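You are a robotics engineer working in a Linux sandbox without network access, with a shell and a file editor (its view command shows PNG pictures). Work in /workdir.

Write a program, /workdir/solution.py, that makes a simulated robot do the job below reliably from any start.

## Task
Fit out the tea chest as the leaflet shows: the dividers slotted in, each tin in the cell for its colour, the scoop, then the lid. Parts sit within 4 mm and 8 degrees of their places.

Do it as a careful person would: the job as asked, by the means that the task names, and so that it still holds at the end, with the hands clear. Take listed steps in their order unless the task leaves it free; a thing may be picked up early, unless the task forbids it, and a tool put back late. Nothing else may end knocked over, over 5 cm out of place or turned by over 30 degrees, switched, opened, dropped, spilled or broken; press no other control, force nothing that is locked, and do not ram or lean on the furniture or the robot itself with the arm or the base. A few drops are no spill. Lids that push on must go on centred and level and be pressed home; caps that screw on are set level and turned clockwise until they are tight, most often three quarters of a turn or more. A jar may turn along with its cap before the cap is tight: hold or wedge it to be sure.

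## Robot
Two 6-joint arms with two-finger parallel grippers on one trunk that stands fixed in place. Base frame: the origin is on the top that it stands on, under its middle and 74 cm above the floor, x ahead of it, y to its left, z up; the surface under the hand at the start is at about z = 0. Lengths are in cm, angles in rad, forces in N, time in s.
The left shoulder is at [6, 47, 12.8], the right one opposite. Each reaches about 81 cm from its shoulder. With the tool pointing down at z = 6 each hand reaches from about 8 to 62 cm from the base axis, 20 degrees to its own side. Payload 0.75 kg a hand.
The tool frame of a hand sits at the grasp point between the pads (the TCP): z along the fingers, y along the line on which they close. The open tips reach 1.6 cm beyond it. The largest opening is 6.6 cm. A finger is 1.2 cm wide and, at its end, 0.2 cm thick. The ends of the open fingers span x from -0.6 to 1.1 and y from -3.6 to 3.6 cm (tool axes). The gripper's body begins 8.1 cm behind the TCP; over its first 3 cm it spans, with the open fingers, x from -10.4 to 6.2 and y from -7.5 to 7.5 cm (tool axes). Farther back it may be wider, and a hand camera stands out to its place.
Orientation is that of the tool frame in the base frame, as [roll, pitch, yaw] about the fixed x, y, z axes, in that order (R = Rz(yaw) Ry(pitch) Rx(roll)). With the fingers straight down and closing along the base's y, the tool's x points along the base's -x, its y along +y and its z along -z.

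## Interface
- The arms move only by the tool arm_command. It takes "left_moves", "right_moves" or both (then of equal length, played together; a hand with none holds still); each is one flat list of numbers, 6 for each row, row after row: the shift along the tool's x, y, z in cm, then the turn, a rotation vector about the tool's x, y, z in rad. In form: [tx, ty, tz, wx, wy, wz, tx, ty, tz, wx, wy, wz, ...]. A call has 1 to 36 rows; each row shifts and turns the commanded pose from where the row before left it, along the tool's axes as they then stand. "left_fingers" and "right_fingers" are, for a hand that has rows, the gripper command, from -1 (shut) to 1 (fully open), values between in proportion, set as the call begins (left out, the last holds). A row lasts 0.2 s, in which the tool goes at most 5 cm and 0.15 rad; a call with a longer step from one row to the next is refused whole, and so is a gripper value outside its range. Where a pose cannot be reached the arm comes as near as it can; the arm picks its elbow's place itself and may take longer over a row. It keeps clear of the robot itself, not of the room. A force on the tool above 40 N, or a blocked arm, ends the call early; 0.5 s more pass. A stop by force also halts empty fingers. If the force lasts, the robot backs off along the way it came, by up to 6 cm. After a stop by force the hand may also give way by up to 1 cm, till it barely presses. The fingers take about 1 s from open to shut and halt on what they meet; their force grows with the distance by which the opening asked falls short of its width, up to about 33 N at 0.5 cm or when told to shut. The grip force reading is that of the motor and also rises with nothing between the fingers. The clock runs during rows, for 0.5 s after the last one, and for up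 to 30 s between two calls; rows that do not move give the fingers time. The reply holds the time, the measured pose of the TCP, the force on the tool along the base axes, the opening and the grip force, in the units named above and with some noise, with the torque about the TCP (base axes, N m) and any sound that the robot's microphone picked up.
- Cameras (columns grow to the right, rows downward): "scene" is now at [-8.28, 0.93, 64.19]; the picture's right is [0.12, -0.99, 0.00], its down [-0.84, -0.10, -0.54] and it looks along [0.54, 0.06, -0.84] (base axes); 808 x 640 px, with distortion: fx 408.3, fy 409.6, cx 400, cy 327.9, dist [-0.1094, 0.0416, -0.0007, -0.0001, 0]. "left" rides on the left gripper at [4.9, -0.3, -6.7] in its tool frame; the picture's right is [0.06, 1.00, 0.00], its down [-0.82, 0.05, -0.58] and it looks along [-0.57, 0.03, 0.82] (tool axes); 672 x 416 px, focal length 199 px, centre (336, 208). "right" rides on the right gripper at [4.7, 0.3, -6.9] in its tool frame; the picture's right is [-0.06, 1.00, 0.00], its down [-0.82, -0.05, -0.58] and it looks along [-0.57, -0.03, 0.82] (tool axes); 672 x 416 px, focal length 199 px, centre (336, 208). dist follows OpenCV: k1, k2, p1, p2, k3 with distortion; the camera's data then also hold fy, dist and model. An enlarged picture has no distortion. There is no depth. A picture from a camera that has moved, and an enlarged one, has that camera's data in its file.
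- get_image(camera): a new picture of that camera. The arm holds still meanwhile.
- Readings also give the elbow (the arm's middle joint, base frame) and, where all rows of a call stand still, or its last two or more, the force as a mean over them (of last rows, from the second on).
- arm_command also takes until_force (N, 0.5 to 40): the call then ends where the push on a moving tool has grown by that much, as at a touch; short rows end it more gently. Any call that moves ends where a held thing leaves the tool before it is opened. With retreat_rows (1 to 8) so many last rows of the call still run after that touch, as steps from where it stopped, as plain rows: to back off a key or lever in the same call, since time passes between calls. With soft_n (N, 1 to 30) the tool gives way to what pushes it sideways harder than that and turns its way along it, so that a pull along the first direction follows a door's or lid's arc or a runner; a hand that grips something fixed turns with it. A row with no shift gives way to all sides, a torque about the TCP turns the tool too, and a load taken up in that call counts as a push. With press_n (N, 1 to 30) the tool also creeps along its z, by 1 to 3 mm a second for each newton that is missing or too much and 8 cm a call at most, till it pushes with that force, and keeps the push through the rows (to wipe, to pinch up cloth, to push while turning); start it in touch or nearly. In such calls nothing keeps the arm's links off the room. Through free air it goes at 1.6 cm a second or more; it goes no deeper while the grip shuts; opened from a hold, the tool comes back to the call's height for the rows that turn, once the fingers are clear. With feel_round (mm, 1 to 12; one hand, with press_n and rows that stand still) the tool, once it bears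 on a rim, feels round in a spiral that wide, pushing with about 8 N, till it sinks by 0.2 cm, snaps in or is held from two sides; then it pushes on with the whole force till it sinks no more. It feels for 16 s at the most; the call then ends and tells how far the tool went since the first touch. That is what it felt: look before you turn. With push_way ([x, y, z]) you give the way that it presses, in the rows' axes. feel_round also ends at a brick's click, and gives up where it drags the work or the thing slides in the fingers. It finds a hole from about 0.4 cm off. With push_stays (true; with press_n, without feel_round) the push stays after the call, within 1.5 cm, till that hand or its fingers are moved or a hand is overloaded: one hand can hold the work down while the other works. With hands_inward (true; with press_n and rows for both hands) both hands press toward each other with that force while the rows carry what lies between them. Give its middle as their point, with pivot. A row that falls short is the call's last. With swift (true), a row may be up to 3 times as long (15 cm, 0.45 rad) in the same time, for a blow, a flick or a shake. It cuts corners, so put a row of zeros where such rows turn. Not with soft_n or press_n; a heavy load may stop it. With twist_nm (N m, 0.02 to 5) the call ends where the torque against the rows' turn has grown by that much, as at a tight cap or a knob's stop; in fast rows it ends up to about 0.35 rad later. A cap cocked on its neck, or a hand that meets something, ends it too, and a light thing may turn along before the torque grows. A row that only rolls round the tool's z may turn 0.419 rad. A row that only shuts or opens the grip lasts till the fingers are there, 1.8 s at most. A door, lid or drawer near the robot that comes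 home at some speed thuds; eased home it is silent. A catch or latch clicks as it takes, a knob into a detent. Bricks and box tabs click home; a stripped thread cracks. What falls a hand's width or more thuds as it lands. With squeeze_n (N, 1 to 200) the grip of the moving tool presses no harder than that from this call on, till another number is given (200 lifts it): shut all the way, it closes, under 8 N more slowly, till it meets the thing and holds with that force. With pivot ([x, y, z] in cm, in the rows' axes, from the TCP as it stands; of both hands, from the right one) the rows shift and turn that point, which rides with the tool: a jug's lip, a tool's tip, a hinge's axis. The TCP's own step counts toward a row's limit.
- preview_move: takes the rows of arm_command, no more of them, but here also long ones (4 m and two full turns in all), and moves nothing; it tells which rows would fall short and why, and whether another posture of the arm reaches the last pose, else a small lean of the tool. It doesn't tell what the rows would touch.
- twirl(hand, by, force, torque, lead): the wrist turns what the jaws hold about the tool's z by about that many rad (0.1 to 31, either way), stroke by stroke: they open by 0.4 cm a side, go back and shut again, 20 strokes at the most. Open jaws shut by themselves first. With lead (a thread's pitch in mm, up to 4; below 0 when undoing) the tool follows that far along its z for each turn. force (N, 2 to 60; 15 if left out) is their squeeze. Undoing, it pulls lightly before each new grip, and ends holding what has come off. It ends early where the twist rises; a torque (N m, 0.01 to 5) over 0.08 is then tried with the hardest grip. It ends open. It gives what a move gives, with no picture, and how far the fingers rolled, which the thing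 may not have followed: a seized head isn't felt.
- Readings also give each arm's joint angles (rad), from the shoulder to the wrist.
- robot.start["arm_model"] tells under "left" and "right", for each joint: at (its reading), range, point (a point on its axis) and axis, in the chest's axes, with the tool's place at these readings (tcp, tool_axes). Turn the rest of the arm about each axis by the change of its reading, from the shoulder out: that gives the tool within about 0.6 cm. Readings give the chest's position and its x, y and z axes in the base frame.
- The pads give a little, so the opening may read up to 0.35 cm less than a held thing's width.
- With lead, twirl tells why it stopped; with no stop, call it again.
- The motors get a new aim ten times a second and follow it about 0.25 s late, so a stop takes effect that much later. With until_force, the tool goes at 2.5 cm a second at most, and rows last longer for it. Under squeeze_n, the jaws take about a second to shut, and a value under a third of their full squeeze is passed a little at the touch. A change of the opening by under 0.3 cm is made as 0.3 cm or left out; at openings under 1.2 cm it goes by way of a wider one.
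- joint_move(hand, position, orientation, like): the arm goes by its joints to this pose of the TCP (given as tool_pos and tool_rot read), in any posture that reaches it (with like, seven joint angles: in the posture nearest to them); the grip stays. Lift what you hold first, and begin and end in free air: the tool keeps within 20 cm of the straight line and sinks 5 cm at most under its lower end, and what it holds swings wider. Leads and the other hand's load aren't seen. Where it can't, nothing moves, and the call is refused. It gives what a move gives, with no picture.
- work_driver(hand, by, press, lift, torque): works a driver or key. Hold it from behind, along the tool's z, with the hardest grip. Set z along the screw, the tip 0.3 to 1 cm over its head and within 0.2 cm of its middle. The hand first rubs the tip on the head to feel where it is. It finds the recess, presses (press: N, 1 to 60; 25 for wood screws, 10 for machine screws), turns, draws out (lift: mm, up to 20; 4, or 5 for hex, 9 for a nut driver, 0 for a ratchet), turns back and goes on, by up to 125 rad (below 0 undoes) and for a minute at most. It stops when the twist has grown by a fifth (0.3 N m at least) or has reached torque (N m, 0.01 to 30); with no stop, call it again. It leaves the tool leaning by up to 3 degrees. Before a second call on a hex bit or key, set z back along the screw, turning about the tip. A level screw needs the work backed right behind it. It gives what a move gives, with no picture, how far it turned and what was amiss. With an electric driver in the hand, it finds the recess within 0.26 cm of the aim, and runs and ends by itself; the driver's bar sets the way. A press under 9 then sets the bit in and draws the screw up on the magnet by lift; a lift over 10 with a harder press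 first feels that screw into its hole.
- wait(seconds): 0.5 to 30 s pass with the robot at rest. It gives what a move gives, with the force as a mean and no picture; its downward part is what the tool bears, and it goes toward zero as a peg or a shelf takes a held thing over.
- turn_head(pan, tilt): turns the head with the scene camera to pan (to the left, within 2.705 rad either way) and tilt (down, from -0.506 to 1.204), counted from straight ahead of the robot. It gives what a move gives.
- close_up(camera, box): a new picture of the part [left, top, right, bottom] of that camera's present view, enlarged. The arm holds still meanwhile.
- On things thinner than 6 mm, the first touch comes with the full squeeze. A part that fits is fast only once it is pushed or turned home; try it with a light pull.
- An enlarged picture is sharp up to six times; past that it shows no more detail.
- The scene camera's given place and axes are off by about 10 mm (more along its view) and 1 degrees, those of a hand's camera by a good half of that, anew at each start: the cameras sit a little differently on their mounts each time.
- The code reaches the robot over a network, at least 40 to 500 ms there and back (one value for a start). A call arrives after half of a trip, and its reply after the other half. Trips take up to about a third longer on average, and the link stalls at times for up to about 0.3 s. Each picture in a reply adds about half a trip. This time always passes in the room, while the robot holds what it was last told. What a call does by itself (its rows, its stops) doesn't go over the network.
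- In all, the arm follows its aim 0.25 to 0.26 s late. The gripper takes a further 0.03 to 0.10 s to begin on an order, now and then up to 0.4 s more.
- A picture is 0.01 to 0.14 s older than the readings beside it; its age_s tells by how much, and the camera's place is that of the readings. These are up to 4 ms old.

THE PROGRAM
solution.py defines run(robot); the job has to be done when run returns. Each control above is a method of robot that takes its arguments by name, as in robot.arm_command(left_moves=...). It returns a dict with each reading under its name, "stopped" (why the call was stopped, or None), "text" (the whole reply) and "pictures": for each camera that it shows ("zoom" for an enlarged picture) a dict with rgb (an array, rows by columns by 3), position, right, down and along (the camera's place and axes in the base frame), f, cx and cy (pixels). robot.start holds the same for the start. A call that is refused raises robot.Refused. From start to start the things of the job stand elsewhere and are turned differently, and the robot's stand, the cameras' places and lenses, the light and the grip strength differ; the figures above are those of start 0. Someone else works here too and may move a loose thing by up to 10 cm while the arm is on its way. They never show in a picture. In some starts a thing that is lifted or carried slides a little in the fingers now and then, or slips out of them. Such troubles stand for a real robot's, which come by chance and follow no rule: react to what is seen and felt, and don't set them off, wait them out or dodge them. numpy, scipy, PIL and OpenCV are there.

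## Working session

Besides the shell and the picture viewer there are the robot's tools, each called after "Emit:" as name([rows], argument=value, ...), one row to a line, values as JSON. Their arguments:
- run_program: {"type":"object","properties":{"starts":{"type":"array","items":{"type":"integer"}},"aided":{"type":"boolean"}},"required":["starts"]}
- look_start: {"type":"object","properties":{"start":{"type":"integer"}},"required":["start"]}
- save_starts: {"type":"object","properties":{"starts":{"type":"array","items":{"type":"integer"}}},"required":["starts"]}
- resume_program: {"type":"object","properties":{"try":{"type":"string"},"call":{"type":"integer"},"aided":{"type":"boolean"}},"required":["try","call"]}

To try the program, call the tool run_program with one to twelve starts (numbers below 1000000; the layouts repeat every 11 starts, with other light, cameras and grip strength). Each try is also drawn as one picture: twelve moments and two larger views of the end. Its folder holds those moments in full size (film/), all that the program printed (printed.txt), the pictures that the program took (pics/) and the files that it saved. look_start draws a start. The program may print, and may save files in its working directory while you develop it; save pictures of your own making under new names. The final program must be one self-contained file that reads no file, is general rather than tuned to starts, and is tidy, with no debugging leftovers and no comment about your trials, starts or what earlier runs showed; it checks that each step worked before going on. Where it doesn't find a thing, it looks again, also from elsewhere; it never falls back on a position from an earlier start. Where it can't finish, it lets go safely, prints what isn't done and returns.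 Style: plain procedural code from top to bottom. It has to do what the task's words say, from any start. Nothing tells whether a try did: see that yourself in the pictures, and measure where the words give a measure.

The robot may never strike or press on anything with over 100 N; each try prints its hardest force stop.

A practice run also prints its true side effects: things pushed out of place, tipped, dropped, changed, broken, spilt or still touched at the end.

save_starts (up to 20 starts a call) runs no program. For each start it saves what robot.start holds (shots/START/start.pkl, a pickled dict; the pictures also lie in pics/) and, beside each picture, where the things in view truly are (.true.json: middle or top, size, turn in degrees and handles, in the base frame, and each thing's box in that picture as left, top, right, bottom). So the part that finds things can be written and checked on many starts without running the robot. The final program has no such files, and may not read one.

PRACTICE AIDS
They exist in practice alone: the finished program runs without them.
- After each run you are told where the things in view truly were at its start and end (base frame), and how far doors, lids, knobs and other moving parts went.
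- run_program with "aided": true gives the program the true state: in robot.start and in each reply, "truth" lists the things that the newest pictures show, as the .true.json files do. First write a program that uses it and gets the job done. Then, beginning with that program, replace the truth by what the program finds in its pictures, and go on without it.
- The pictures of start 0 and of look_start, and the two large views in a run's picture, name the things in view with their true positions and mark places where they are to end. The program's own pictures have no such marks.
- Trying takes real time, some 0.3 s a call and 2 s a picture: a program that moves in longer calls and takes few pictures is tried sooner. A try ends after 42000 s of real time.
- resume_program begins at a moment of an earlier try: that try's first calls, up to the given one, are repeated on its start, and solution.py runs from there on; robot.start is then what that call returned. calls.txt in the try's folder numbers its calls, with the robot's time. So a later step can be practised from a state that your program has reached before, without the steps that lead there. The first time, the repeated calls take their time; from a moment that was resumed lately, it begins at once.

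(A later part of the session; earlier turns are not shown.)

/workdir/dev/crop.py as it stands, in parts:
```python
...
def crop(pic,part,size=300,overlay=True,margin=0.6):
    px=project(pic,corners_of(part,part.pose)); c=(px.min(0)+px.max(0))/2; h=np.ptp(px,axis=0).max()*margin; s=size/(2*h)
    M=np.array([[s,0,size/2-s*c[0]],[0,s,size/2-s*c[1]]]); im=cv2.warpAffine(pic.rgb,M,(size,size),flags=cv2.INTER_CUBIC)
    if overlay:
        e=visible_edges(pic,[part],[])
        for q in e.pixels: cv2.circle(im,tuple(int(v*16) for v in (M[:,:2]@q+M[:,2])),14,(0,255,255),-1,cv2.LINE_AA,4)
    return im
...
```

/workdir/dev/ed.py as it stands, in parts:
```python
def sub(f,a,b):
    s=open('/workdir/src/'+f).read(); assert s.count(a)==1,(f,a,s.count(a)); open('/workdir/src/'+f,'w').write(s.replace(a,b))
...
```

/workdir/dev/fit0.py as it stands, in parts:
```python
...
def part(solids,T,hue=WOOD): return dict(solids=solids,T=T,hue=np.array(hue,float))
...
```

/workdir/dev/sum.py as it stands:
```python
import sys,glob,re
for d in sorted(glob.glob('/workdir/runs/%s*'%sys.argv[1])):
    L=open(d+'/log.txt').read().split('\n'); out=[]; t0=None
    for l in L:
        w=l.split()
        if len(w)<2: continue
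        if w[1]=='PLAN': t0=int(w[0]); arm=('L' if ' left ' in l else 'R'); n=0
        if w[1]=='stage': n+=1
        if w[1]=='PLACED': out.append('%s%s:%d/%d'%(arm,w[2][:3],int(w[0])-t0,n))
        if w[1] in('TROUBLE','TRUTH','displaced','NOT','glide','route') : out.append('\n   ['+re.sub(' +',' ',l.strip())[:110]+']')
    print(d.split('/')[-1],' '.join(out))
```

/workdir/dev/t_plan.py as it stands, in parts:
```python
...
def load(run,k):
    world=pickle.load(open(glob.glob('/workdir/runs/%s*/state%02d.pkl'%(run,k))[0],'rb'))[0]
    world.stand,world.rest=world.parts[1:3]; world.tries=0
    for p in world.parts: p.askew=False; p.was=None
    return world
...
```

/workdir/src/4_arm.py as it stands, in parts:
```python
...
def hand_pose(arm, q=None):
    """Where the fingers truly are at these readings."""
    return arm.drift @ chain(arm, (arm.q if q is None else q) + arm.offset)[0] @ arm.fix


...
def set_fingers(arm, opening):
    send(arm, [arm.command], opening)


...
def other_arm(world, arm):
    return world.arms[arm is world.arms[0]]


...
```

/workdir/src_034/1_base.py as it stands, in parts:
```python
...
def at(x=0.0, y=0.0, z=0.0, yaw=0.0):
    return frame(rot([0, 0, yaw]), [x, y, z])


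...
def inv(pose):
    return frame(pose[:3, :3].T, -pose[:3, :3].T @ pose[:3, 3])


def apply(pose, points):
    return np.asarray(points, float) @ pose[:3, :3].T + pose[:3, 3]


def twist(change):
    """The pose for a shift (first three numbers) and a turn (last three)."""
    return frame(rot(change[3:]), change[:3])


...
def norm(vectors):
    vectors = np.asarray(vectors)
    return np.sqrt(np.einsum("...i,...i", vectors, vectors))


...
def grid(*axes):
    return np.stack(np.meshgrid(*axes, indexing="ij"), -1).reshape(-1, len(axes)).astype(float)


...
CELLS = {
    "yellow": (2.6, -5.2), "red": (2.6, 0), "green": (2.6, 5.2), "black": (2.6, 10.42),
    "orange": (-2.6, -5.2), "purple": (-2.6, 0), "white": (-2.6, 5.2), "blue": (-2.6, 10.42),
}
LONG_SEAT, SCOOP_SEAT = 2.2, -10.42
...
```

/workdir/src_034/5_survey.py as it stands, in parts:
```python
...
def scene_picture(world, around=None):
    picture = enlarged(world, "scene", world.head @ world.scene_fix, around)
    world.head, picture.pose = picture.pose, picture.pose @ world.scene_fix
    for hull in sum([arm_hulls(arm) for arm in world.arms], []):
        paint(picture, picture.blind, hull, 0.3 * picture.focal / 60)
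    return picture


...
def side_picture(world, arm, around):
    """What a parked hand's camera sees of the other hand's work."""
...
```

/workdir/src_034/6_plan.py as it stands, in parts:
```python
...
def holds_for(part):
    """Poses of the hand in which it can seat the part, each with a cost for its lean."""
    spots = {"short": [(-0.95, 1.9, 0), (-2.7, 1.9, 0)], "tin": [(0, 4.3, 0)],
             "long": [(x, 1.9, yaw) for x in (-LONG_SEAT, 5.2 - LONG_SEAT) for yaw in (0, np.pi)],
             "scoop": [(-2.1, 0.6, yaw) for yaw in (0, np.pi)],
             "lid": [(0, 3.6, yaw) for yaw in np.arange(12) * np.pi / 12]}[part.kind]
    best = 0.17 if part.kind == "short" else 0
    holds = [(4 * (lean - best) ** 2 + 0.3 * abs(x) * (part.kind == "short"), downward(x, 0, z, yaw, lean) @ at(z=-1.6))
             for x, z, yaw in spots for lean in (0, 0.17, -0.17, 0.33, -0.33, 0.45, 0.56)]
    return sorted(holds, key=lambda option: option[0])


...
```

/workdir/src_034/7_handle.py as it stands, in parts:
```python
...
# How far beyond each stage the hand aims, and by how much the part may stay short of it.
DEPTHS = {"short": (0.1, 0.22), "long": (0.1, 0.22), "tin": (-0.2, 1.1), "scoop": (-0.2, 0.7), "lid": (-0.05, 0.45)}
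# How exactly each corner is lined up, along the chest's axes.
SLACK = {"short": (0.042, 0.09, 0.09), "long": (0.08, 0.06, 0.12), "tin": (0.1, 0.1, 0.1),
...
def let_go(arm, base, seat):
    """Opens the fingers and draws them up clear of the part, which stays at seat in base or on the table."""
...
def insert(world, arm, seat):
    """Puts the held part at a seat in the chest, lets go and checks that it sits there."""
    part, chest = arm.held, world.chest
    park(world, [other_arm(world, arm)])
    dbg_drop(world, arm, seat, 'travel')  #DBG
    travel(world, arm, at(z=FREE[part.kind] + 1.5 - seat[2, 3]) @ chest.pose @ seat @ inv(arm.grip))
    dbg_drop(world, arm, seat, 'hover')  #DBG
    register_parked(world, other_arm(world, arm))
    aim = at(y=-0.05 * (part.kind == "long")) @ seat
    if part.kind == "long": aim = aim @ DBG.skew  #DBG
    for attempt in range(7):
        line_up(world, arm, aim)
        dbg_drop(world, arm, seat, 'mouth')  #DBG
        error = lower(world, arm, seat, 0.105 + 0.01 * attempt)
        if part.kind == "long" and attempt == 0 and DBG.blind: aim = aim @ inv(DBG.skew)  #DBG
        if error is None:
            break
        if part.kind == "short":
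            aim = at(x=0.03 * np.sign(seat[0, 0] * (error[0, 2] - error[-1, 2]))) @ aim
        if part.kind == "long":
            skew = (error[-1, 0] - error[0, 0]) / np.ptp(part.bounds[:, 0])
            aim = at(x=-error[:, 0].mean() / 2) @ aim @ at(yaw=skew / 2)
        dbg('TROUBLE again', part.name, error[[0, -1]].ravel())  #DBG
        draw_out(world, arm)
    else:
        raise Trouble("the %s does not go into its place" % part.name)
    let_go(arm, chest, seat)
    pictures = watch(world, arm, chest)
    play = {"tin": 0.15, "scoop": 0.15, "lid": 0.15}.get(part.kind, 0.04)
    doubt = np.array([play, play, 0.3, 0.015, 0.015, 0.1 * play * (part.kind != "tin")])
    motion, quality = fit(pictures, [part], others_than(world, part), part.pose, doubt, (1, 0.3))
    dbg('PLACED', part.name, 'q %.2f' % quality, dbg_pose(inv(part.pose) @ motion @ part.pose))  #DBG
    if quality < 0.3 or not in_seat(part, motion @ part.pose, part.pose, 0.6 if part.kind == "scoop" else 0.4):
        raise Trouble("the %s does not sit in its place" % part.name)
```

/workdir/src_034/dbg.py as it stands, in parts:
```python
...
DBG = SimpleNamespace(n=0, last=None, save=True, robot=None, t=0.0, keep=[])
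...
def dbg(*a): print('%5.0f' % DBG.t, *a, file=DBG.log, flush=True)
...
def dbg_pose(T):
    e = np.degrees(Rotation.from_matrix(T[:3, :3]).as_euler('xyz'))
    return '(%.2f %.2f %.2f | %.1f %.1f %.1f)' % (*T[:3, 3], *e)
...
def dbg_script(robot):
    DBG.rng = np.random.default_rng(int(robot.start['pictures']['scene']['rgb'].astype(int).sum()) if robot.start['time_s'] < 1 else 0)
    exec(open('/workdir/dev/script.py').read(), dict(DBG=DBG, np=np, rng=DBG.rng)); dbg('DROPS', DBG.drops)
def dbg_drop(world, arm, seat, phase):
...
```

View /tmp/f.png

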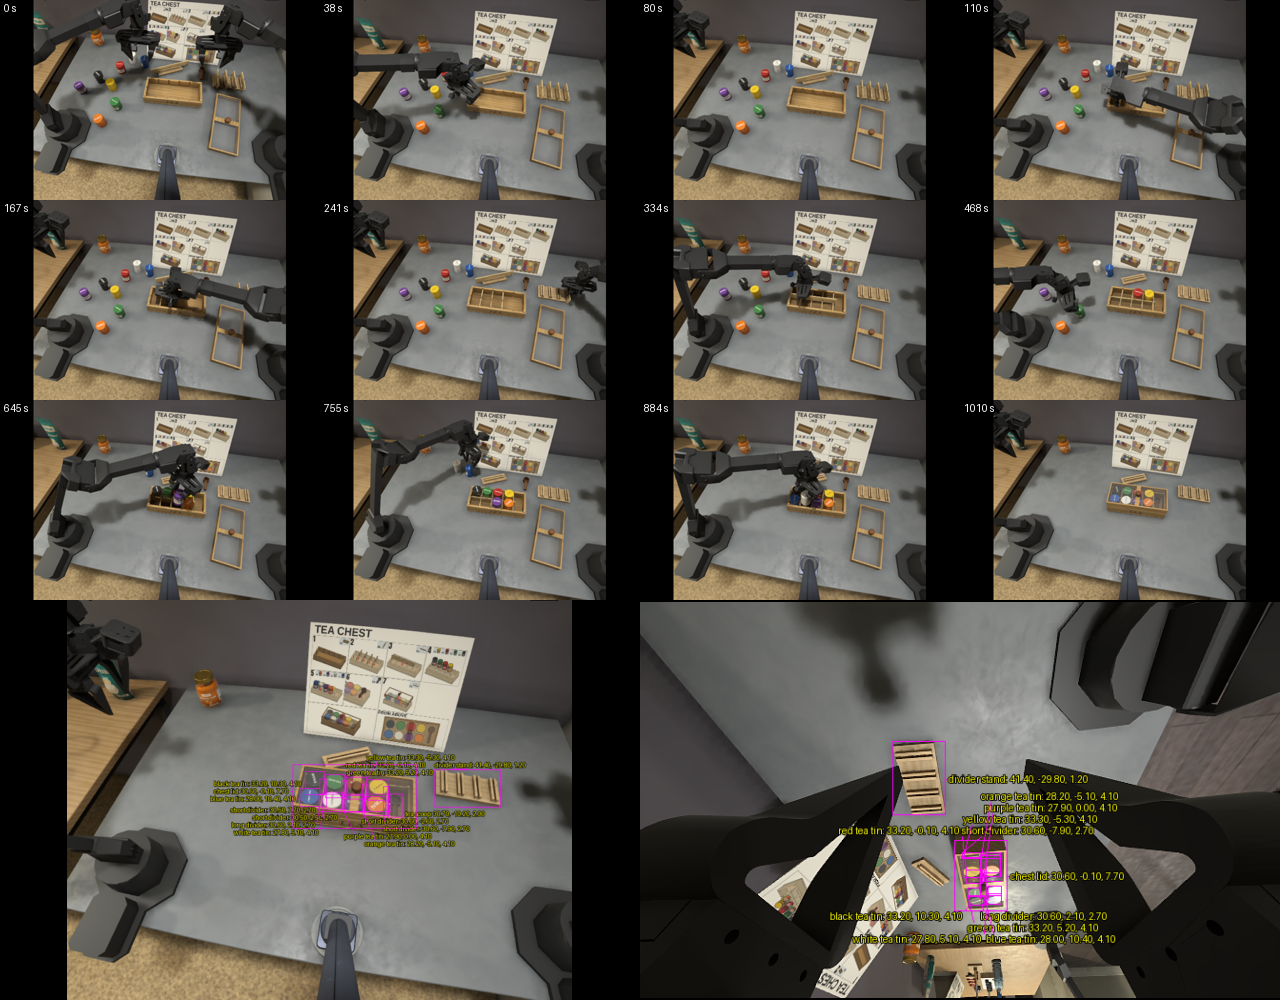

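```bash
cd /workdir && awk '$2>655 && $2<850' runs/034_start64/calls.txt | awk '{printf "%s:%s:%s ", $1,$2,substr($4,1,5)}' | fold -w 200; ls runs/034_start64/pics | sed -n '600,612p'
```

```text
570:655.5:get_i 571:656.8:joint 572:657.8:joint 573:658.8:joint 574:659.8:joint 575:660.8:joint 576:661.8:joint 577:662.8:joint 578:663.8:joint 579:664.0:close 580:664.3:close 581:664.8:get_i 582:666.
0:joint 583:669.1:arm_c 584:670.2:arm_c 585:672.7:arm_c 586:672.9:close 587:673.3:close 588:673.8:get_i 589:680.4:arm_c 590:680.6:close 591:681.1:close 592:687.9:arm_c 593:688.0:get_i 594:690.9:wait 5
95:695.4:arm_c 596:695.6:close 597:696.1:close 598:697.4:close 599:701.4:close 600:707.7:arm_c 601:707.9:get_i 602:710.7:wait 603:714.8:arm_c 604:715.0:close 605:715.5:close 606:716.7:close 607:720.8:
close 608:730.5:arm_c 609:730.7:get_i 610:733.5:wait 611:739.5:arm_c 612:739.7:close 613:740.2:close 614:741.3:close 615:745.5:close 616:746.2:close 617:746.7:close 618:754.0:arm_c 619:754.2:get_i 620
:755.3:joint 621:756.3:joint 622:756.5:get_i 623:757.6:joint 624:758.5:joint 625:758.8:get_i 626:759.9:joint 627:760.9:joint 628:761.1:get_i 629:762.2:joint 630:764.0:arm_c 631:766.2:arm_c 632:769.9:a
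rm_c 633:770.1:close 634:770.5:close 635:771.0:get_i 636:772.2:joint 637:773.2:joint 638:773.4:close 639:773.7:close 640:774.3:get_i 641:775.4:joint 642:776.4:joint 643:777.4:joint 644:778.4:joint 645
:779.4:joint 646:780.3:joint 647:781.3:joint 648:782.3:joint 649:783.3:joint 650:784.3:joint 651:785.4:joint 652:785.5:close 653:785.8:close 654:786.4:get_i 655:787.6:joint 656:788.5:joint 657:789.5:j
oint 658:790.5:joint 659:790.7:close 660:791.0:close 661:791.6:get_i 662:792.7:joint 663:795.6:arm_c 664:796.8:arm_c 665:799.5:arm_c 666:799.6:close 667:799.9:close 668:800.5:get_i 669:806.0:arm_c 670
:806.2:close 671:806.7:close 672:813.1:arm_c 673:813.3:get_i 674:816.1:wait 675:820.3:arm_c 676:820.5:close 677:820.9:close 678:822.0:close 679:826.0:close 680:829.8:close 681:833.2:close 682:839.0:ar
m_c 683:839.2:get_i 684:842.0:wait 685:846.2:arm_c 686:846.4:close 687:846.8:close 688:847.9:close 605_zoom.png
606_left.json
606_left.png
614_zoom.json
614_zoom.png
615_zoom.json
615_zoom.png
616_left.json
616_left.png
625_zoom.json
625_zoom.png
626_zoom.json
626_zoom.png
```

```bash
cd /workdir && ls runs/034_start64/pics | grep -E "^(59[0-9]|60[0-9]|67[0-9]|68[0-9]|69[0-9]).*png" | tr '\n' ' '
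```

```text
590_left.png 593_left.png 598_zoom.png 599_zoom.png 600_left.png 604_zoom.png 605_zoom.png 606_left.png 671_left.png 674_left.png 677_left.png 682_zoom.png 683_zoom.png 684_left.png 687_zoom.png 688_zoom.png 689_left.png 
```

```bash
cd /workdir && cat runs/034_start64/pics/593_left.json | head -c 500; echo; ls runs/034_start64/pics | grep png | sort -n | tail -5;  grep -c "get_image\|close_up" runs/034_start64/calls.txt; ls runs/034_start64/pics | grep png | wc -l; python3 - <<'EOF'
import glob,os,re
calls=[l.split() for l in open('runs/034_start64/calls.txt')]
pics=sorted([os.path.basename(p) for p in glob.glob('runs/034_start64/pics/*.png')],key=lambda s:int(s.split('_')[0]))
print(pics[:12])
k=0
img=[c for c in calls if c[3] in('get_image','close_up')]
print(len(img),len(pics))
off=len(pics)-len(img)
for c,p in zip(img,pics[off:]):
    if int(c[0]) in (593,601,609,619,673,683) or 688<int(c[0])<700 and c[3]=='get_image': print(c,p)
EOF
```

```text
{"position": [22.74, 47.24, 15.12], "right": [-0.1086, 0.994, 0.0111], "down": [0.8074, 0.0817, 0.5845], "along": [0.58, 0.0726, -0.8114], "f": 199.3, "cx": 336.0, "cy": 208.0, "age_s": 0.117}
865_zoom.png
866_right.png
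869_zoom.png
870_zoom.png
871_right.png
418
421
['000_scene.png', '000_left.png', '000_right.png', '008_zoom.png', '009_zoom.png', '010_zoom.png', '013_left.png', '015_left.png', '018_left.png', '020_left.png', '023_left.png', '025_left.png']
418 421
['593', '688.0', 's', 'get_image'] 640_left.png
['601', '707.9', 's', 'get_image'] 648_left.png
['609', '730.7', 's', 'get_image'] 657_left.png
['619', '754.2', 's', 'get_image'] 667_left.png
['673', '813.3', 's', 'get_image'] 723_left.png
['683', '839.2', 's', 'get_image'] 734_left.png
['692', '862.1', 's', 'get_image'] 743_left.png
['695', '864.4', 's', 'get_image'] 746_left.png
['698', '866.7', 's', 'get_image'] 749_left.png
```

```bash
cd /workdir/runs/034_start64/pics && python3 - <<'EOF'
from PIL import Image
names=['640_left','648_left','657_left','723_left','734_left','743_left']
ims=[Image.open(n+'.png').crop((136,60,536,360)) for n in names]
W=Image.new('RGB',(1200,600))
for i,im in enumerate(ims): W.paste(im,((i%3)*400,(i//3)*300))
W.save('/tmp/f.png')
EOF
```

```text
(no output)
```

View /tmp/f.png

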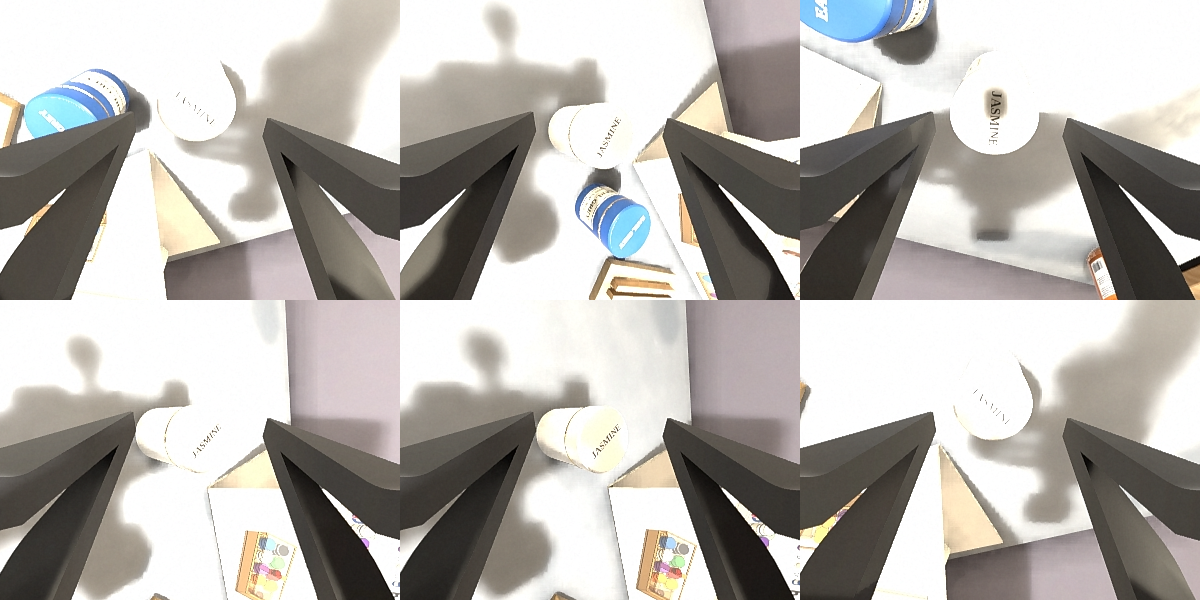

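```bash
cd /workdir && f=$(ls shots/*/pics/000_scene.true.json | head -1); python3 - <<EOF
import json
for t in json.load(open("$f")) if isinstance(json.load(open("$f")),list) else json.load(open("$f"))['things']:
    if 'orange' in t['name'] or 'scoop' in t['name'] or 'chest' in t['name']: print(t)
EOF
python3 - <<'EOF'
import glob,os,numpy as np
from PIL import Image
for d in sorted(glob.glob('/workdir/runs/034_start*')):
    out=[]
    for cam in ('left','right','zoom'):
        ps=sorted(glob.glob(d+'/pics/*_%s.png'%cam))[::4]
        s=np.array([(np.asarray(Image.open(p))[::4,::4,:3].min(2)>=250).mean() for p in ps])
        out.append('%s med %.2f max %.2f'%(cam,np.median(s),s.max()))
    print(d[-2:],' | '.join(out))
d='/workdir/runs/034_start64'
for n in (640,648,657,667,670,673,676,723,734,743,746,749):
    a=np.asarray(Image.open(d+'/pics/%d_left.png'%n))[...,:3] if os.path.exists(d+'/pics/%d_left.png'%n) else None
    if a is not None: print(n,'clipped %.2f mean %.0f'%((a.min(2)>=250).mean(),a.mean()),end='; ')
EOF
```

```text
{'name': 'orange tea tin', 'centre': [29.4, 50.2, 3.1], 'size': [4.5, 4.5, 6.2], 'yaw': 143.0, 'tilt': 0, 'foot_top_z': [0.0, 6.2], 'box': [145, 289, 182, 326]}
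{'name': 'tea scoop', 'centre': [45.3, -4.8, 1.0], 'size': [3.4, 8.7, 2.0], 'yaw': -103.0, 'tilt': 0, 'foot_top_z': [0.0, 2.0], 'box': [445, 258, 466, 295]}
{'name': 'chest lid', 'centre': [20.5, -22.6, 2.7], 'size': [27.6, 12.0, 5.4], 'yaw': -122.0, 'tilt': 0, 'foot_top_z': [0.0, 5.4], 'box': [465, 325, 645, 479]}
{'name': 'tea chest', 'centre': [30.5, 10.0, 3.0], 'size': [27.8, 12.2, 5.9], 'yaw': -90.0, 'tilt': 0, 'foot_top_z': [0.0, 5.9], 'box': [288, 284, 450, 368]}
58 left med 0.00 max 0.00 | right med 0.00 max 0.00 | zoom med 0.00 max 0.01
59 left med 0.00 max 0.00 | right med 0.00 max 0.01 | zoom med 0.00 max 0.00
60 left med 0.00 max 0.00 | right med 0.01 max 0.06 | zoom med 0.00 max 0.02
61 left med 0.02 max 0.07 | right med 0.00 max 0.00 | zoom med 0.00 max 0.01
62 left med 0.00 max 0.00 | right med 0.00 max 0.00 | zoom med 0.00 max 0.00
63 left med 0.00 max 0.00 | right med 0.01 max 0.04 | zoom med 0.00 max 0.02
64 left med 0.37 max 0.47 | right med 0.00 max 0.00 | zoom med 0.00 max 0.55
65 left med 0.09 max 0.21 | right med 0.00 max 0.00 | zoom med 0.00 max 0.02
66 left med 0.00 max 0.00 | right med 0.00 max 0.00 | zoom med 0.00 max 0.00
67 left med 0.00 max 0.00 | right med 0.00 max 0.01 | zoom med 0.00 max 0.00
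68 left med 0.00 max 0.00 | right med 0.00 max 0.00 | zoom med 0.00 max 0.02
640 clipped 0.40 mean 181; 648 clipped 0.34 mean 174; 657 clipped 0.39 mean 176; 667 clipped 0.37 mean 175; 723 clipped 0.35 mean 182; 734 clipped 0.23 mean 166; 743 clipped 0.41 mean 179; 746 clipped 0.41 mean 179; 749 clipped 0.40 mean 176; 
```

```bash
cd /workdir && for s in 44 45 46 48; do awk '/PLAN orange/{p=1} p&&/PLAN purple/{exit} p' runs/027_start$s/log.txt | grep -v "pick error\|read error\|down error" | grep "gap\|seen error\|PLACED\|stage\|orange" | cut -c1-170 | sed 's/  */ /g' | tail -n 11; echo; done
```

```text
 765 fit 397 orange_tin q 0.76 n 166 [ 0. 0.07 -0.14] [-0.07 0.27 0. ]
 769 fit 401 orange_tin q 0.70 n 164 [-0.03 0.01 0.01] [-0.02 -0. 0. ]
 769 seen error [0.06 0.09 2.52 0.06 0.08 2.52] grip (-0.16 0.07 5.64 | -179.9 0.1 -180.0)
 779 fit 405 orange_tin q 0.74 n 158 [ 0.02 0.01 -0.01] [-0.02 0.2 0. ]
 779 seen error [ 0.02 0.15 -0.16 0.03 0.15 -0.16] grip (-0.12 0.07 5.63 | -179.9 -0.1 -180.0)
 786 fit 409 orange_tin q 0.67 n 163 [ 0.02 0.09 -0.11] [0.03 0.06 0. ]
 786 seen error [-0. 0.04 0.08 0.02 0.03 0.08] grip (-0.10 0.14 5.52 | -180.0 -0.2 -180.0)
 788 stage 3.8 felt [0.02 0.09 0.27 0.03 0.1 0.27] seen [0.02 0.09 0.27 0.03 0.1 0.27] force [-1.2, -0.5, 0.6]
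 792 stage 1.0 felt [0.06 0.06 0.16 0.07 0.07 0.16] seen [0.06 0.06 0.16 0.07 0.07 0.16] force [0.5, -0.8, 1.9]
 796 fit 413 orange_tin q 0.70 n 165 [-0.02 -0.05 0.07] [0.28 0.06 0. ]
 796 PLACED orange tin q 0.70 (-0.02 -0.05 0.07 | 0.3 0.1 0.0)

 560 gap 4.35 force 23.3 grip (1.87 -0.04 5.41 | -161.3 -18.0 132.2)
 567 fit 343 orange_tin q 0.65 n 175 [ 0.05 0.05 -0.15] [-0.04 -0.64 0. ]
 570 fit 347 orange_tin q 0.76 n 171 [-0.01 0.01 0.06] [-0.11 -0.14 0. ]
 570 seen error [0.08 0.11 2.53 0.08 0.11 2.53] grip (1.85 0.06 5.34 | -161.7 -17.3 132.2)
 582 fit 351 orange_tin q 0.71 n 177 [ 0.02 -0.01 -0.05] [-0.03 0.02 0. ]
 582 seen error [ 0. 0.04 -0.31 -0. 0.04 -0.31] grip (1.88 0.03 5.29 | -161.7 -17.3 132.2)
 585 stage 3.8 felt [-0.12 -0.11 0.8 -0.11 -0.11 0.8 ] seen [-0.12 -0.11 0.8 -0.11 -0.11 0.8 ] force [0.3, -1.8, 0.2]
 586 stage 3.8 felt [-0.16 -0.07 0.34 -0.14 -0.07 0.34] seen [-0.16 -0.07 0.34 -0.14 -0.07 0.34] force [-0.1, -1.7, 1.0]
 589 stage 1.0 felt [-0.09 -0.16 0.22 -0.08 -0.15 0.22] seen [-0.09 -0.16 0.22 -0.08 -0.15 0.22] force [-0.4, -1.4, 1.1]
 593 fit 355 orange_tin q 0.71 n 161 [-0.06 -0.08 0.03] [-0.49 -0.79 0. ]
 593 PLACED orange tin q 0.71 (-0.06 -0.08 0.03 | -0.5 -0.8 0.0)

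 554 seen error [0.08 0.15 2.43 0.09 0.14 2.43] grip (0.73 0.02 5.64 | -179.8 -10.1 180.0)
 561 fit 385 orange_tin q 0.70 n 162 [-0.01 -0.02 -0.01] [-0.04 0.05 0. ]
 561 seen error [0.13 0.07 0.05 0.13 0.07 0.05] grip (0.72 -0.01 5.63 | -179.8 -10.2 180.0)
 565 fit 389 orange_tin q 0.53 n 166 [-0.03 0.06 0.03] [-0.06 0.25 0. ]
 565 fit 390 orange_tin q 0.58 n 173 [-0.14 0.05 0.05] [0.02 2.79 0. ]
 565 seen error [-0.01 0.07 -0.26 0. 0.06 -0.26] grip (0.71 0.06 5.66 | -179.8 -10.4 180.0)
 567 stage 3.8 felt [-0.04 0.04 0.51 -0.03 0.03 0.51] seen [-0.04 0.04 0.51 -0.03 0.03 0.51] force [0.3, -0.5, 0.9]
 568 stage 3.8 felt [0.03 0.06 0.12 0.05 0.05 0.12] seen [0.03 0.06 0.12 0.05 0.05 0.12] force [0.2, -0.4, 1.2]
 571 stage 1.0 felt [-0.06 0.08 0.27 -0.04 0.08 0.27] seen [-0.06 0.08 0.27 -0.04 0.08 0.27] force [0.6, -0.1, 0.9]
 574 fit 394 orange_tin q 0.68 n 136 [0. 0.15 0.05] [-0.01 -0.26 0. ]
 574 PLACED orange tin q 0.68 (0.00 0.15 0.05 | -0.0 -0.3 0.0)

 663 fit 378 orange_tin q 0.90 n 73 [-0.03 0.03 0.03] [-0.01 -0.04 0. ]
 667 gap 4.32 force 26.7 grip (-0.03 -0.20 5.77 | 179.6 -0.2 149.5)
 673 fit 382 orange_tin q 0.73 n 166 [-0.04 0.04 -0.02] [0.03 0.39 0. ]
 677 fit 386 orange_tin q 0.76 n 170 [-0.01 0. 0. ] [0.11 0.22 0. ]
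 677 seen error [0.09 0.12 2.49 0.08 0.11 2.49] grip (-0.04 0.02 5.75 | -179.8 -0.6 150.0)
 690 fit 390 orange_tin q 0.69 n 169 [ 0.04 0.01 -0.02] [0.02 0.2 0. ]
 690 seen error [-0.05 -0.02 -0.07 -0.03 -0.01 -0.07] grip (0.01 0.03 5.73 | -179.7 -0.8 150.0)
 692 stage 3.8 felt [-0.08 0.05 0.33 -0.07 0.06 0.33] seen [-0.08 0.05 0.33 -0.07 0.06 0.33] force [-0.4, 0.2, 1.2]
 695 stage 1.0 felt [-0.11 0.09 0.16 -0.09 0.09 0.16] seen [-0.11 0.09 0.16 -0.09 0.09 0.16] force [1.0, -0.2, 1.5]
 699 fit 394 orange_tin q 0.66 n 141 [-0.18 -0.18 0.12] [-0.08 -0.94 0. ]
 699 PLACED orange tin q 0.66 (-0.18 -0.18 0.12 | -0.1 -0.9 0.0)
```

```bash
cd /workdir && cat res.py; cat dev/script.py; cat >> src/dbg.py <<'EOF'

def dbg_tins(world, label):
    T = {t['name']: t for t in world.robot.get_image(camera='scene').get('truth') or []}
    c = T.get('tea chest')
    if c is None: return
    out = []
    for n, t in T.items():
        col = n.split()[0]; want = CELLS.get(col) if 'tin' in n else (0, SCOOP_SEAT) if 'scoop' in n else None
        if want is None: continue
        e = np.array(t['centre'][:2]) - c['centre'][:2] - want
        if norm(e) < 1.5: out.append('%s %.1f %.1f' % (col[:3] if 'tin' in n else 'SCOOP', *e))
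    dbg('TINS', label, c['centre'][:2], c['yaw'], ' | '.join(out))
EOF
python3 - <<'EOF'
import sys; sys.path.insert(0,'/workdir/dev')
from ed import *
sub('7_handle.py','''    let_go(arm, chest, seat)
    pictures''','''    if part.kind == "scoop": dbg_tins(world, 'lowered')  #DBG
    if part.kind == "scoop": set_fingers(arm, 2.0); dbg_tins(world, 'opened'); side_picture(world, other_arm(world, arm), apply(chest.pose, grid((-6, 6), (-14, -3), (0, 10)))); scene_picture(world, apply(chest.pose, grid((-6, 6), (-14, -3), (0, 10))))  #DBG
    let_go(arm, chest, seat)
    dbg_tins(world, part.name)  #DBG
    pictures''')
EOF
python3 build.py
```

```text
import sys,pickle,shutil,glob
d=glob.glob('runs/%s*'%sys.argv[1])[0]; f=d+'/state%02d.pkl'%int(sys.argv[2])
shutil.copy(f,'resume.pkl'); t=pickle.load(open(f,'rb'))[2]
print(d,[l for l in open(d+'/calls.txt') if 'wait' in l and abs(float(l.split()[1])-t)<0.4])
DBG.drops = {}
2337 lines
```

Emit:
run_program(starts=[64,67], aided=true)

```text
start 64: the program ran to its end; ended at 861 s after 741 calls; force stops 0; side effects: none; picture: runs/035_start64/film.png
truly, at the start (base frame, cm): short divider middle [41.6, -22.6, 2.9], turned -1.0 degrees; short divider middle [41.5, -27.0, 2.9], turned -1.0 degrees; short divider middle [41.4, -31.4, 2.9], turned -1.0 degrees; short divider middle [41.4, -35.8, 2.9], turned -1.0 degrees; long divider middle [46.5, 2.8, 2.9], turned -65.0 degrees; black tea tin middle [35.2, 39.9, 3.1], turned 53.0 degrees; green tea tin middle [20.3, 26.2, 3.1], turned -113.0 degrees; red tea tin middle [42.8, 29.9, 3.1], turned -86.0 degrees; yellow tea tin middle [31.0, 31.7, 3.1], turned 136.0 degrees; blue tea tin middle [48.5, 17.3, 3.1], turned -178.0 degrees; white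 tea tin middle [50.9, 25.1, 3.1], turned 23.0 degrees; purple tea tin middle [27.3, 47.8, 3.1], turned -48.0 degrees; orange tea tin middle [11.1, 31.4, 3.1], turned 126.0 degrees; tea scoop middle [45.8, -14.8, 1.0], turned -95.0 degrees; chest lid middle [17.7, -25.1, 2.7], turned 170.0 degrees; tea chest middle [30.5, 0.0, 3.0], turned -90.0 degrees
truly, at the end (base frame, cm): short divider middle [30.5, 7.8, 2.7], turned 0.0 degrees; short divider middle [30.5, 2.6, 2.7], turned 0.0 degrees; short divider middle [30.5, -2.6, 2.7], turned 0.0 degrees; short divider middle [30.5, -7.8, 2.7], turned 0.0 degrees; long divider middle [30.5, 2.2, 2.7], turned -90.0 degrees; black tea tin middle [33.1, 10.4, 4.1], turned 23.0 degrees; green tea tin middle [33.1, 5.2, 4.1], turned -98.0 degrees; red tea tin middle [33.2, -0.1, 4.1], turned -101.0 degrees; yellow tea tin middle [33.2, -5.3, 4.1], turned 137.0 degrees; blue tea tin middle [28.0, 10.5, 4.1], turned -178.0 degrees; white tea tin middle [27.9, 5.2, 4.1], turned 9.0 degrees; purple tea tin middle [27.8, -0.1, 4.1], turned -93.0 degrees; orange tea tin middle [27.9, -5.0, 4.1], turned 137.0 degrees; tea scoop middle [30.7, -10.3, 2.0], turned -90.0 degrees; chest lid middle [30.5, 0.0, 7.7], turned -90.0 degrees; divider stand middle [41.4, -29.7, 1.2], turned -92.0 degrees

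start 67: the program ran to its end; ended at 848 s after 783 calls; force stops 0; side effects: none; picture: runs/035_start67/film.png
truly, at the start (base frame, cm): short divider middle [43.9, -25.1, 2.9], turned 5.0 degrees; short divider middle [44.2, -29.5, 2.9], turned 5.0 degrees; short divider middle [44.6, -33.9, 2.9], turned 5.0 degrees; short divider middle [44.9, -38.3, 2.9], turned 5.0 degrees; long divider middle [43.9, -4.4, 2.9], turned -84.0 degrees; black tea tin middle [22.5, 29.0, 3.1], turned 178.0 degrees; green tea tin middle [52.5, 17.2, 3.1], turned -175.0 degrees; red tea tin middle [32.5, 22.8, 3.1], turned 126.0 degrees; yellow tea tin middle [16.2, -6.9, 3.1], turned 7.0 degrees; blue tea tin middle [49.4, 26.1, 3.1], turned -155.0 degrees; white tea tin middle [31.6, 40.7, 3.1], turned 4.0 degrees; purple tea tin middle [18.7, 12.5, 3.1], turned 138.0 degrees; orange tea tin middle [41.4, 15.0, 3.1], turned 81.0 degrees; tea scoop middle [44.4, -19.0, 1.0], turned -90.0 degrees; chest lid middle [21.7, -31.4, 2.7], turned 168.0 degrees; tea chest middle [30.5, -5.0, 3.0], turned -90.0 degrees
truly, at the end (base frame, cm): short divider middle [30.5, 2.7, 2.7], turned 0.0 degrees; short divider middle [30.5, -2.5, 2.7], turned 0.0 degrees; short divider middle [30.6, -7.6, 2.7], turned 0.0 degrees; short divider middle [30.6, -12.9, 2.7], turned 0.0 degrees; long divider middle [30.6, -2.9, 2.7], turned -90.0 degrees; black tea tin middle [33.0, 5.3, 4.1], turned 172.0 degrees; green tea tin middle [33.2, 0.1, 4.1], turned -129.0 degrees; red tea tin middle [33.1, -5.1, 4.1], turned 125.0 degrees; yellow tea tin middle [33.1, -10.2, 4.1], turned -8.0 degrees; blue tea tin middle [27.8, 5.3, 4.1], turned -168.0 degrees; white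 tea tin middle [27.8, 0.1, 4.1], turned -27.0 degrees; purple tea tin middle [27.8, -5.1, 4.1], turned 169.0 degrees; orange tea tin middle [28.2, -10.1, 4.1], turned 96.0 degrees; tea scoop middle [30.6, -15.2, 2.0], turned -88.0 degrees; chest lid middle [30.5, -5.0, 7.7], turned -90.0 degrees; divider stand middle [44.4, -32.0, 1.2], turned -87.0 degrees
trying again: the yellow tin is not where it was
```

```bash
cd /workdir; for s in 64 67; do grep "TINS" runs/035_start$s/log.txt | cut -c1-220; done; python3 dev/sum.py 035; awk '/PLAN white/{p=1} p&&/PLAN blue/{exit} p' runs/035_start64/log.txt | head -12 | cut -c1-170
```

```text
  122 TINS short divider [30.5, 0.0] -90.0 
  173 TINS short divider [30.5, 0.0] -90.0 
  229 TINS short divider [30.5, 0.0] -90.0 
  276 TINS short divider [30.5, 0.0] -90.0 
  354 TINS long divider [30.5, 0.0] -90.0 
  400 TINS yellow tin [30.5, 0.0] -90.0 yel 0.1 -0.1
  450 TINS red tin [30.5, 0.0] -90.0 red 0.1 -0.1 | yel 0.1 -0.1
  494 TINS green tin [30.5, 0.0] -90.0 gre 0.0 0.0 | red 0.1 -0.1 | yel 0.1 -0.1
  539 TINS black tin [30.5, 0.0] -90.0 bla 0.0 -0.0 | gre 0.0 0.0 | red 0.1 -0.1 | yel 0.1 -0.1
  607 TINS orange tin [30.5, 0.0] -90.0 bla 0.0 -0.0 | gre 0.0 0.0 | red 0.1 -0.1 | yel 0.1 -0.1 | ora -0.0 -0.1
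  655 TINS purple tin [30.5, 0.0] -90.0 bla 0.0 -0.0 | gre 0.0 0.0 | red 0.1 -0.1 | yel 0.1 -0.1 | pur -0.1 -0.1 | ora -0.0 -0.1
  706 TINS white tin [30.5, 0.0] -90.0 bla 0.0 -0.0 | gre 0.0 0.0 | red 0.1 -0.1 | yel 0.1 -0.1 | whi -0.0 0.0 | pur -0.1 -0.1 | ora -0.0 -0.1
  756 TINS blue tin [30.5, 0.0] -90.0 bla 0.0 -0.0 | gre 0.0 0.0 | red 0.1 -0.1 | yel 0.1 -0.1 | blu 0.1 0.1 | whi -0.0 0.0 | pur -0.1 -0.1 | ora -0.0 -0.1
  802 TINS lowered [30.5, 0.0] -90.0 bla 0.0 -0.0 | gre 0.0 0.0 | red 0.1 -0.1 | yel 0.1 -0.1 | blu 0.1 0.1 | whi -0.0 0.0 | pur -0.1 -0.1 | ora -0.0 0.1 | SCOOP 0.2 0.0
  803 TINS opened [30.5, 0.0] -90.0 bla 0.0 -0.0 | gre 0.0 0.0 | red 0.1 -0.1 | yel 0.1 -0.1 | blu 0.1 0.1 | whi -0.0 0.0 | pur -0.1 -0.1 | ora -0.0 0.3 | SCOOP 0.2 0.1
  810 TINS scoop [30.5, 0.0] -90.0 bla 0.0 -0.0 | gre 0.0 0.0 | red 0.1 -0.1 | yel 0.1 -0.1 | blu 0.1 0.1 | whi -0.0 0.0 | pur -0.1 -0.1 | ora -0.0 0.2 | SCOOP 0.2 0.1
  854 TINS lid [30.5, 0.0] -90.0 bla 0.0 -0.0 | gre 0.0 0.0 | red 0.1 -0.1 | yel 0.1 -0.1 | blu 0.1 0.1 | whi -0.0 0.0 | pur -0.1 -0.1 | ora -0.0 0.2 | SCOOP 0.2 0.1
  114 TINS short divider [30.5, -5.0] -90.0 
  157 TINS short divider [30.5, -5.0] -90.0 
  203 TINS short divider [30.5, -5.0] -90.0 
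  277 TINS short divider [30.5, -5.0] -90.0 
  321 TINS long divider [30.5, -5.0] -90.0 
  400 TINS yellow tin [30.5, -5.0] -90.0 yel 0.0 0.1
  444 TINS red tin [30.5, -5.0] -90.0 red 0.1 0.0 | yel 0.0 0.1
  499 TINS green tin [30.5, -5.0] -90.0 gre 0.1 -0.1 | red 0.1 0.0 | yel 0.0 0.1
  539 TINS black tin [30.5, -5.0] -90.0 bla 0.0 -0.0 | gre 0.1 -0.1 | red 0.1 0.0 | yel 0.0 0.1
  598 TINS orange tin [30.5, -5.0] -90.0 bla 0.0 -0.0 | gre 0.1 -0.1 | red 0.1 0.0 | yel 0.0 0.1 | ora 0.2 0.0
  644 TINS purple tin [30.5, -5.0] -90.0 bla 0.0 -0.0 | gre 0.1 -0.1 | red 0.1 0.0 | yel 0.0 0.1 | pur -0.0 0.0 | ora 0.2 0.0
  694 TINS white tin [30.5, -5.0] -90.0 bla 0.0 -0.0 | gre 0.1 -0.1 | red 0.1 0.0 | yel 0.0 0.1 | whi -0.1 0.0 | pur -0.0 0.0 | ora 0.2 0.0
  744 TINS blue tin [30.5, -5.0] -90.0 bla 0.0 -0.0 | gre 0.1 -0.1 | red 0.1 0.0 | yel 0.0 0.1 | blu -0.0 -0.0 | whi -0.1 0.0 | pur -0.0 0.0 | ora 0.2 0.0
  791 TINS lowered [30.5, -5.0] -90.0 bla 0.0 -0.0 | gre 0.1 -0.1 | red 0.1 0.0 | yel 0.0 0.1 | blu -0.0 -0.0 | whi -0.1 0.0 | pur -0.0 0.0 | ora 0.3 0.1 | SCOOP 0.1 0.2
  796 TINS opened [30.5, -5.0] -90.0 bla 0.0 -0.0 | gre 0.1 -0.1 | red 0.1 0.0 | yel 0.0 0.1 | blu -0.0 -0.0 | whi -0.1 0.0 | pur -0.0 0.0 | ora 0.3 0.2 | SCOOP 0.1 0.3
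  802 TINS scoop [30.5, -5.1] -90.0 bla -0.1 -0.0 | gre 0.1 -0.0 | red 0.0 0.0 | yel 0.0 0.1 | blu -0.1 -0.0 | whi -0.1 -0.0 | pur -0.1 0.0 | ora 0.3 0.2 | SCOOP 0.1 0.3
  842 TINS lid [30.5, -5.1] -90.0 bla -0.1 -0.0 | gre 0.1 -0.0 | red 0.0 0.0 | yel 0.0 0.1 | blu -0.1 -0.0 | whi -0.1 -0.0 | pur -0.1 0.0 | ora 0.3 0.2 | SCOOP 0.1 0.3
035_start64 Rsho:52/2 Rsho:42/2 Rsho:47/2 Rsho:38/2 
   [328 TROUBLE again long divider [-0.12 -0.07 0.02 -0.03 -0.07 -0.13]] Llon:70/4 Lyel:37/2 Lred:40/2 Lgre:35/2 Lbla:36/2 Lora:60/2 Lpur:39/2 Lwhi:42/2 Lblu:42/2 Rsco:46/2 Rlid:37/1
035_start67 Rsho:47/2 Rsho:35/2 Rsho:38/2 
   [256 TROUBLE again short divider [ 0.14 0.01 -0.68 0.09 -0.01 0.35]] Rsho:67/4 Rlon:37/3 
   [337 TROUBLE the yellow tin is not where it was] 
   [345 displaced ['yellow tin']] 
   [360 TRUTH yellow tea tin [20.7, -11.2, 3.1] 8.0 0] Ryel:40/2 Lred:37/2 Lgre:46/2 Lbla:31/2 Lora:51/2 Lpur:37/2 Lwhi:41/2 Lblu:41/2 Rsco:50/2 Rlid:33/1
  664 PLAN white tin left  cost 1.13 hold (-0.00 0.00 5.90 | 180.0 0.0 150.0) 6.2 to (-2.60 5.20 1.00 | 0.0 0.0 -15.0) 1.1s
  671    fit 381 white_tin q 0.62 n 72 [ 0.06 -0.01  0.12] [-0.01 -0.    0.  ]
  673    fit 382 white_tin q 0.48 n 73 [-0.04  0.    0.02] [-0.01 -0.    0.  ]
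  673   pick error [-0.04  0.    0.17] [-0.03  0.06 -0.03] at [50.81 25.18] dz -0.15
  675    fit 383 white_tin q 0.49 n 73 [-0.01  0.02  0.01] [-0.01 -0.    0.  ]
  675   pick error [0.04 0.   0.15] [-0.02  0.34  0.29] at [50.81 25.21] dz -0.15
  677   down error [ 0.03 -0.    0.  ] [-0.17  0.28  0.34] force [0.9, 0.4, 1.3]
  678   gap 4.35 force 26.9 grip (-0.05 -0.02 5.84 | 179.7 0.1 149.7)
  685    fit 384 chest q 0.86 n 439 [-0.    0.01  0.  ] [0.01 0.   0.06]
  685    fit 385 chest q 0.94 n 1201 [ 0.03 -0.02  0.  ] [0.04 0.   0.03]
  685    fit 386 chest q 0.92 n 175 [-0.08  0.01 -0.09] [0.22 0.26 0.15]
  685    fit 387 white_tin q 0.74 n 211 [ 0.03  0.05 -0.09] [-0.07 -0.31  0.  ]
```

```bash
cd /workdir && python3 - <<'EOF'
import glob,os
from PIL import Image
out=[]
for s,t in ((64,803),(67,796)):
    d='runs/035_start%d'%s
    calls=[l.split() for l in open(d+'/calls.txt')]
    pics=sorted(glob.glob(d+'/pics/*.png'),key=lambda s:int(os.path.basename(s).split('_')[0]))[3:]
    img=[c for c in calls if c[3] in('get_image','close_up')]
    sel=[p for c,p in zip(img,pics) if c[3]=='close_up' and t-1<float(c[1])<t+2.5][:2]
    print(len(img),len(pics),sel); out+=sel
W=Image.new('RGB',(1100,760))
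for i,p in enumerate(out):
    im=Image.open(p); im.thumbnail((600,380)); W.paste(im,((i%2)*610,(i//2)*380))
W.save('/tmp/f.png')
EOF
```

```text
384 384 ['runs/035_start64/pics/742_zoom.png', 'runs/035_start64/pics/743_zoom.png']
389 389 ['runs/035_start67/pics/783_zoom.png', 'runs/035_start67/pics/784_zoom.png']
```

View /tmp/f.png

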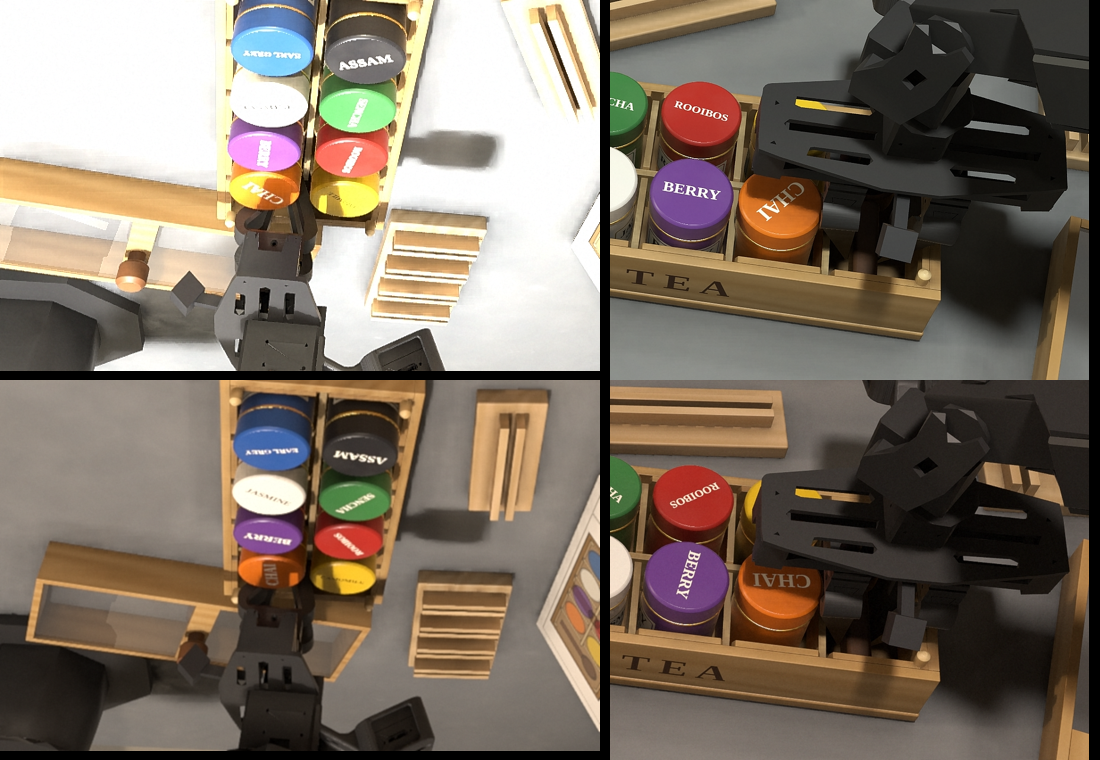

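```bash
cd /workdir && python3 - <<'EOF'
import sys; sys.path.insert(0,'/workdir/dev')
from ed import *
sub('6_plan.py','''"scoop": [(-2.1, 0.6, yaw)''','''"scoop": [(-2.1, 0.7, yaw)''')
sub('7_handle.py','''"scoop": (-0.2, 0.7), "lid"''','''"scoop": (-0.4, 0.9), "lid"''')
sub('7_handle.py','''# How exactly each corner''','''# Shift and turn from the seat to where the hand aims. The scoop leans so that the fingers clear the tins beside it.
AIMS = {"long": (-0.05, 0, 0, 0, 0, 0), "scoop": (0, -0.1, 0, 0.045, 0, 0)}
# How exactly each corner''')
sub('7_handle.py','''    aim = at(y=-0.05 * (part.kind == "long")) @ seat
''','''    aim = seat @ twist(AIMS.get(part.kind, np.zeros(6)))
''')
sub('7_handle.py','''dbg_tins(world, 'lowered')  #DBG''','''dbg_tins(world, 'lowered'); dbg('TINS hand', dbg_pose(inv(chest.pose) @ hand_pose(arm)), arm.reply[arm.name + '_wrist_force'])  #DBG''')
s=open('src/7_handle.py').read()
i=s.index("dbg_tins(world, 'opened');"); j=s.index("#DBG",i)
s=s[:i]+"dbg_tins(world, 'opened'); dbg('TINS hand', dbg_pose(inv(chest.pose) @ hand_pose(arm)), arm.reply[arm.name + '_wrist_force'])  "+s[j:]
open('src/7_handle.py','w').write(s)
EOF
python3 build.py; python3 res.py 035_start67 13; ls dev
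```

```text
2339 lines
runs/035_start67 ['690 746.0 s wait\n']
T003.pkl
an1.py
an10.py
an11.py
an2.py
an3.py
an4.py
an5.py
an6.py
an7.py
an8.py
an9.py
cases.py
crop.py
ed.py
fit0.py
kin0.py
lib.py
lint.py
rec.py
res005.pkl
script.py
script_drops.py
sum.py
t1.py
t2.py
t3.py
t39.py
t4.py
t5.py
t6.py
t7.py
t8.py
t_exam.py
t_hue.py
t_multi.py
t_pl.py
t_plan.py
v1.py
v2.py
vis0.py
```

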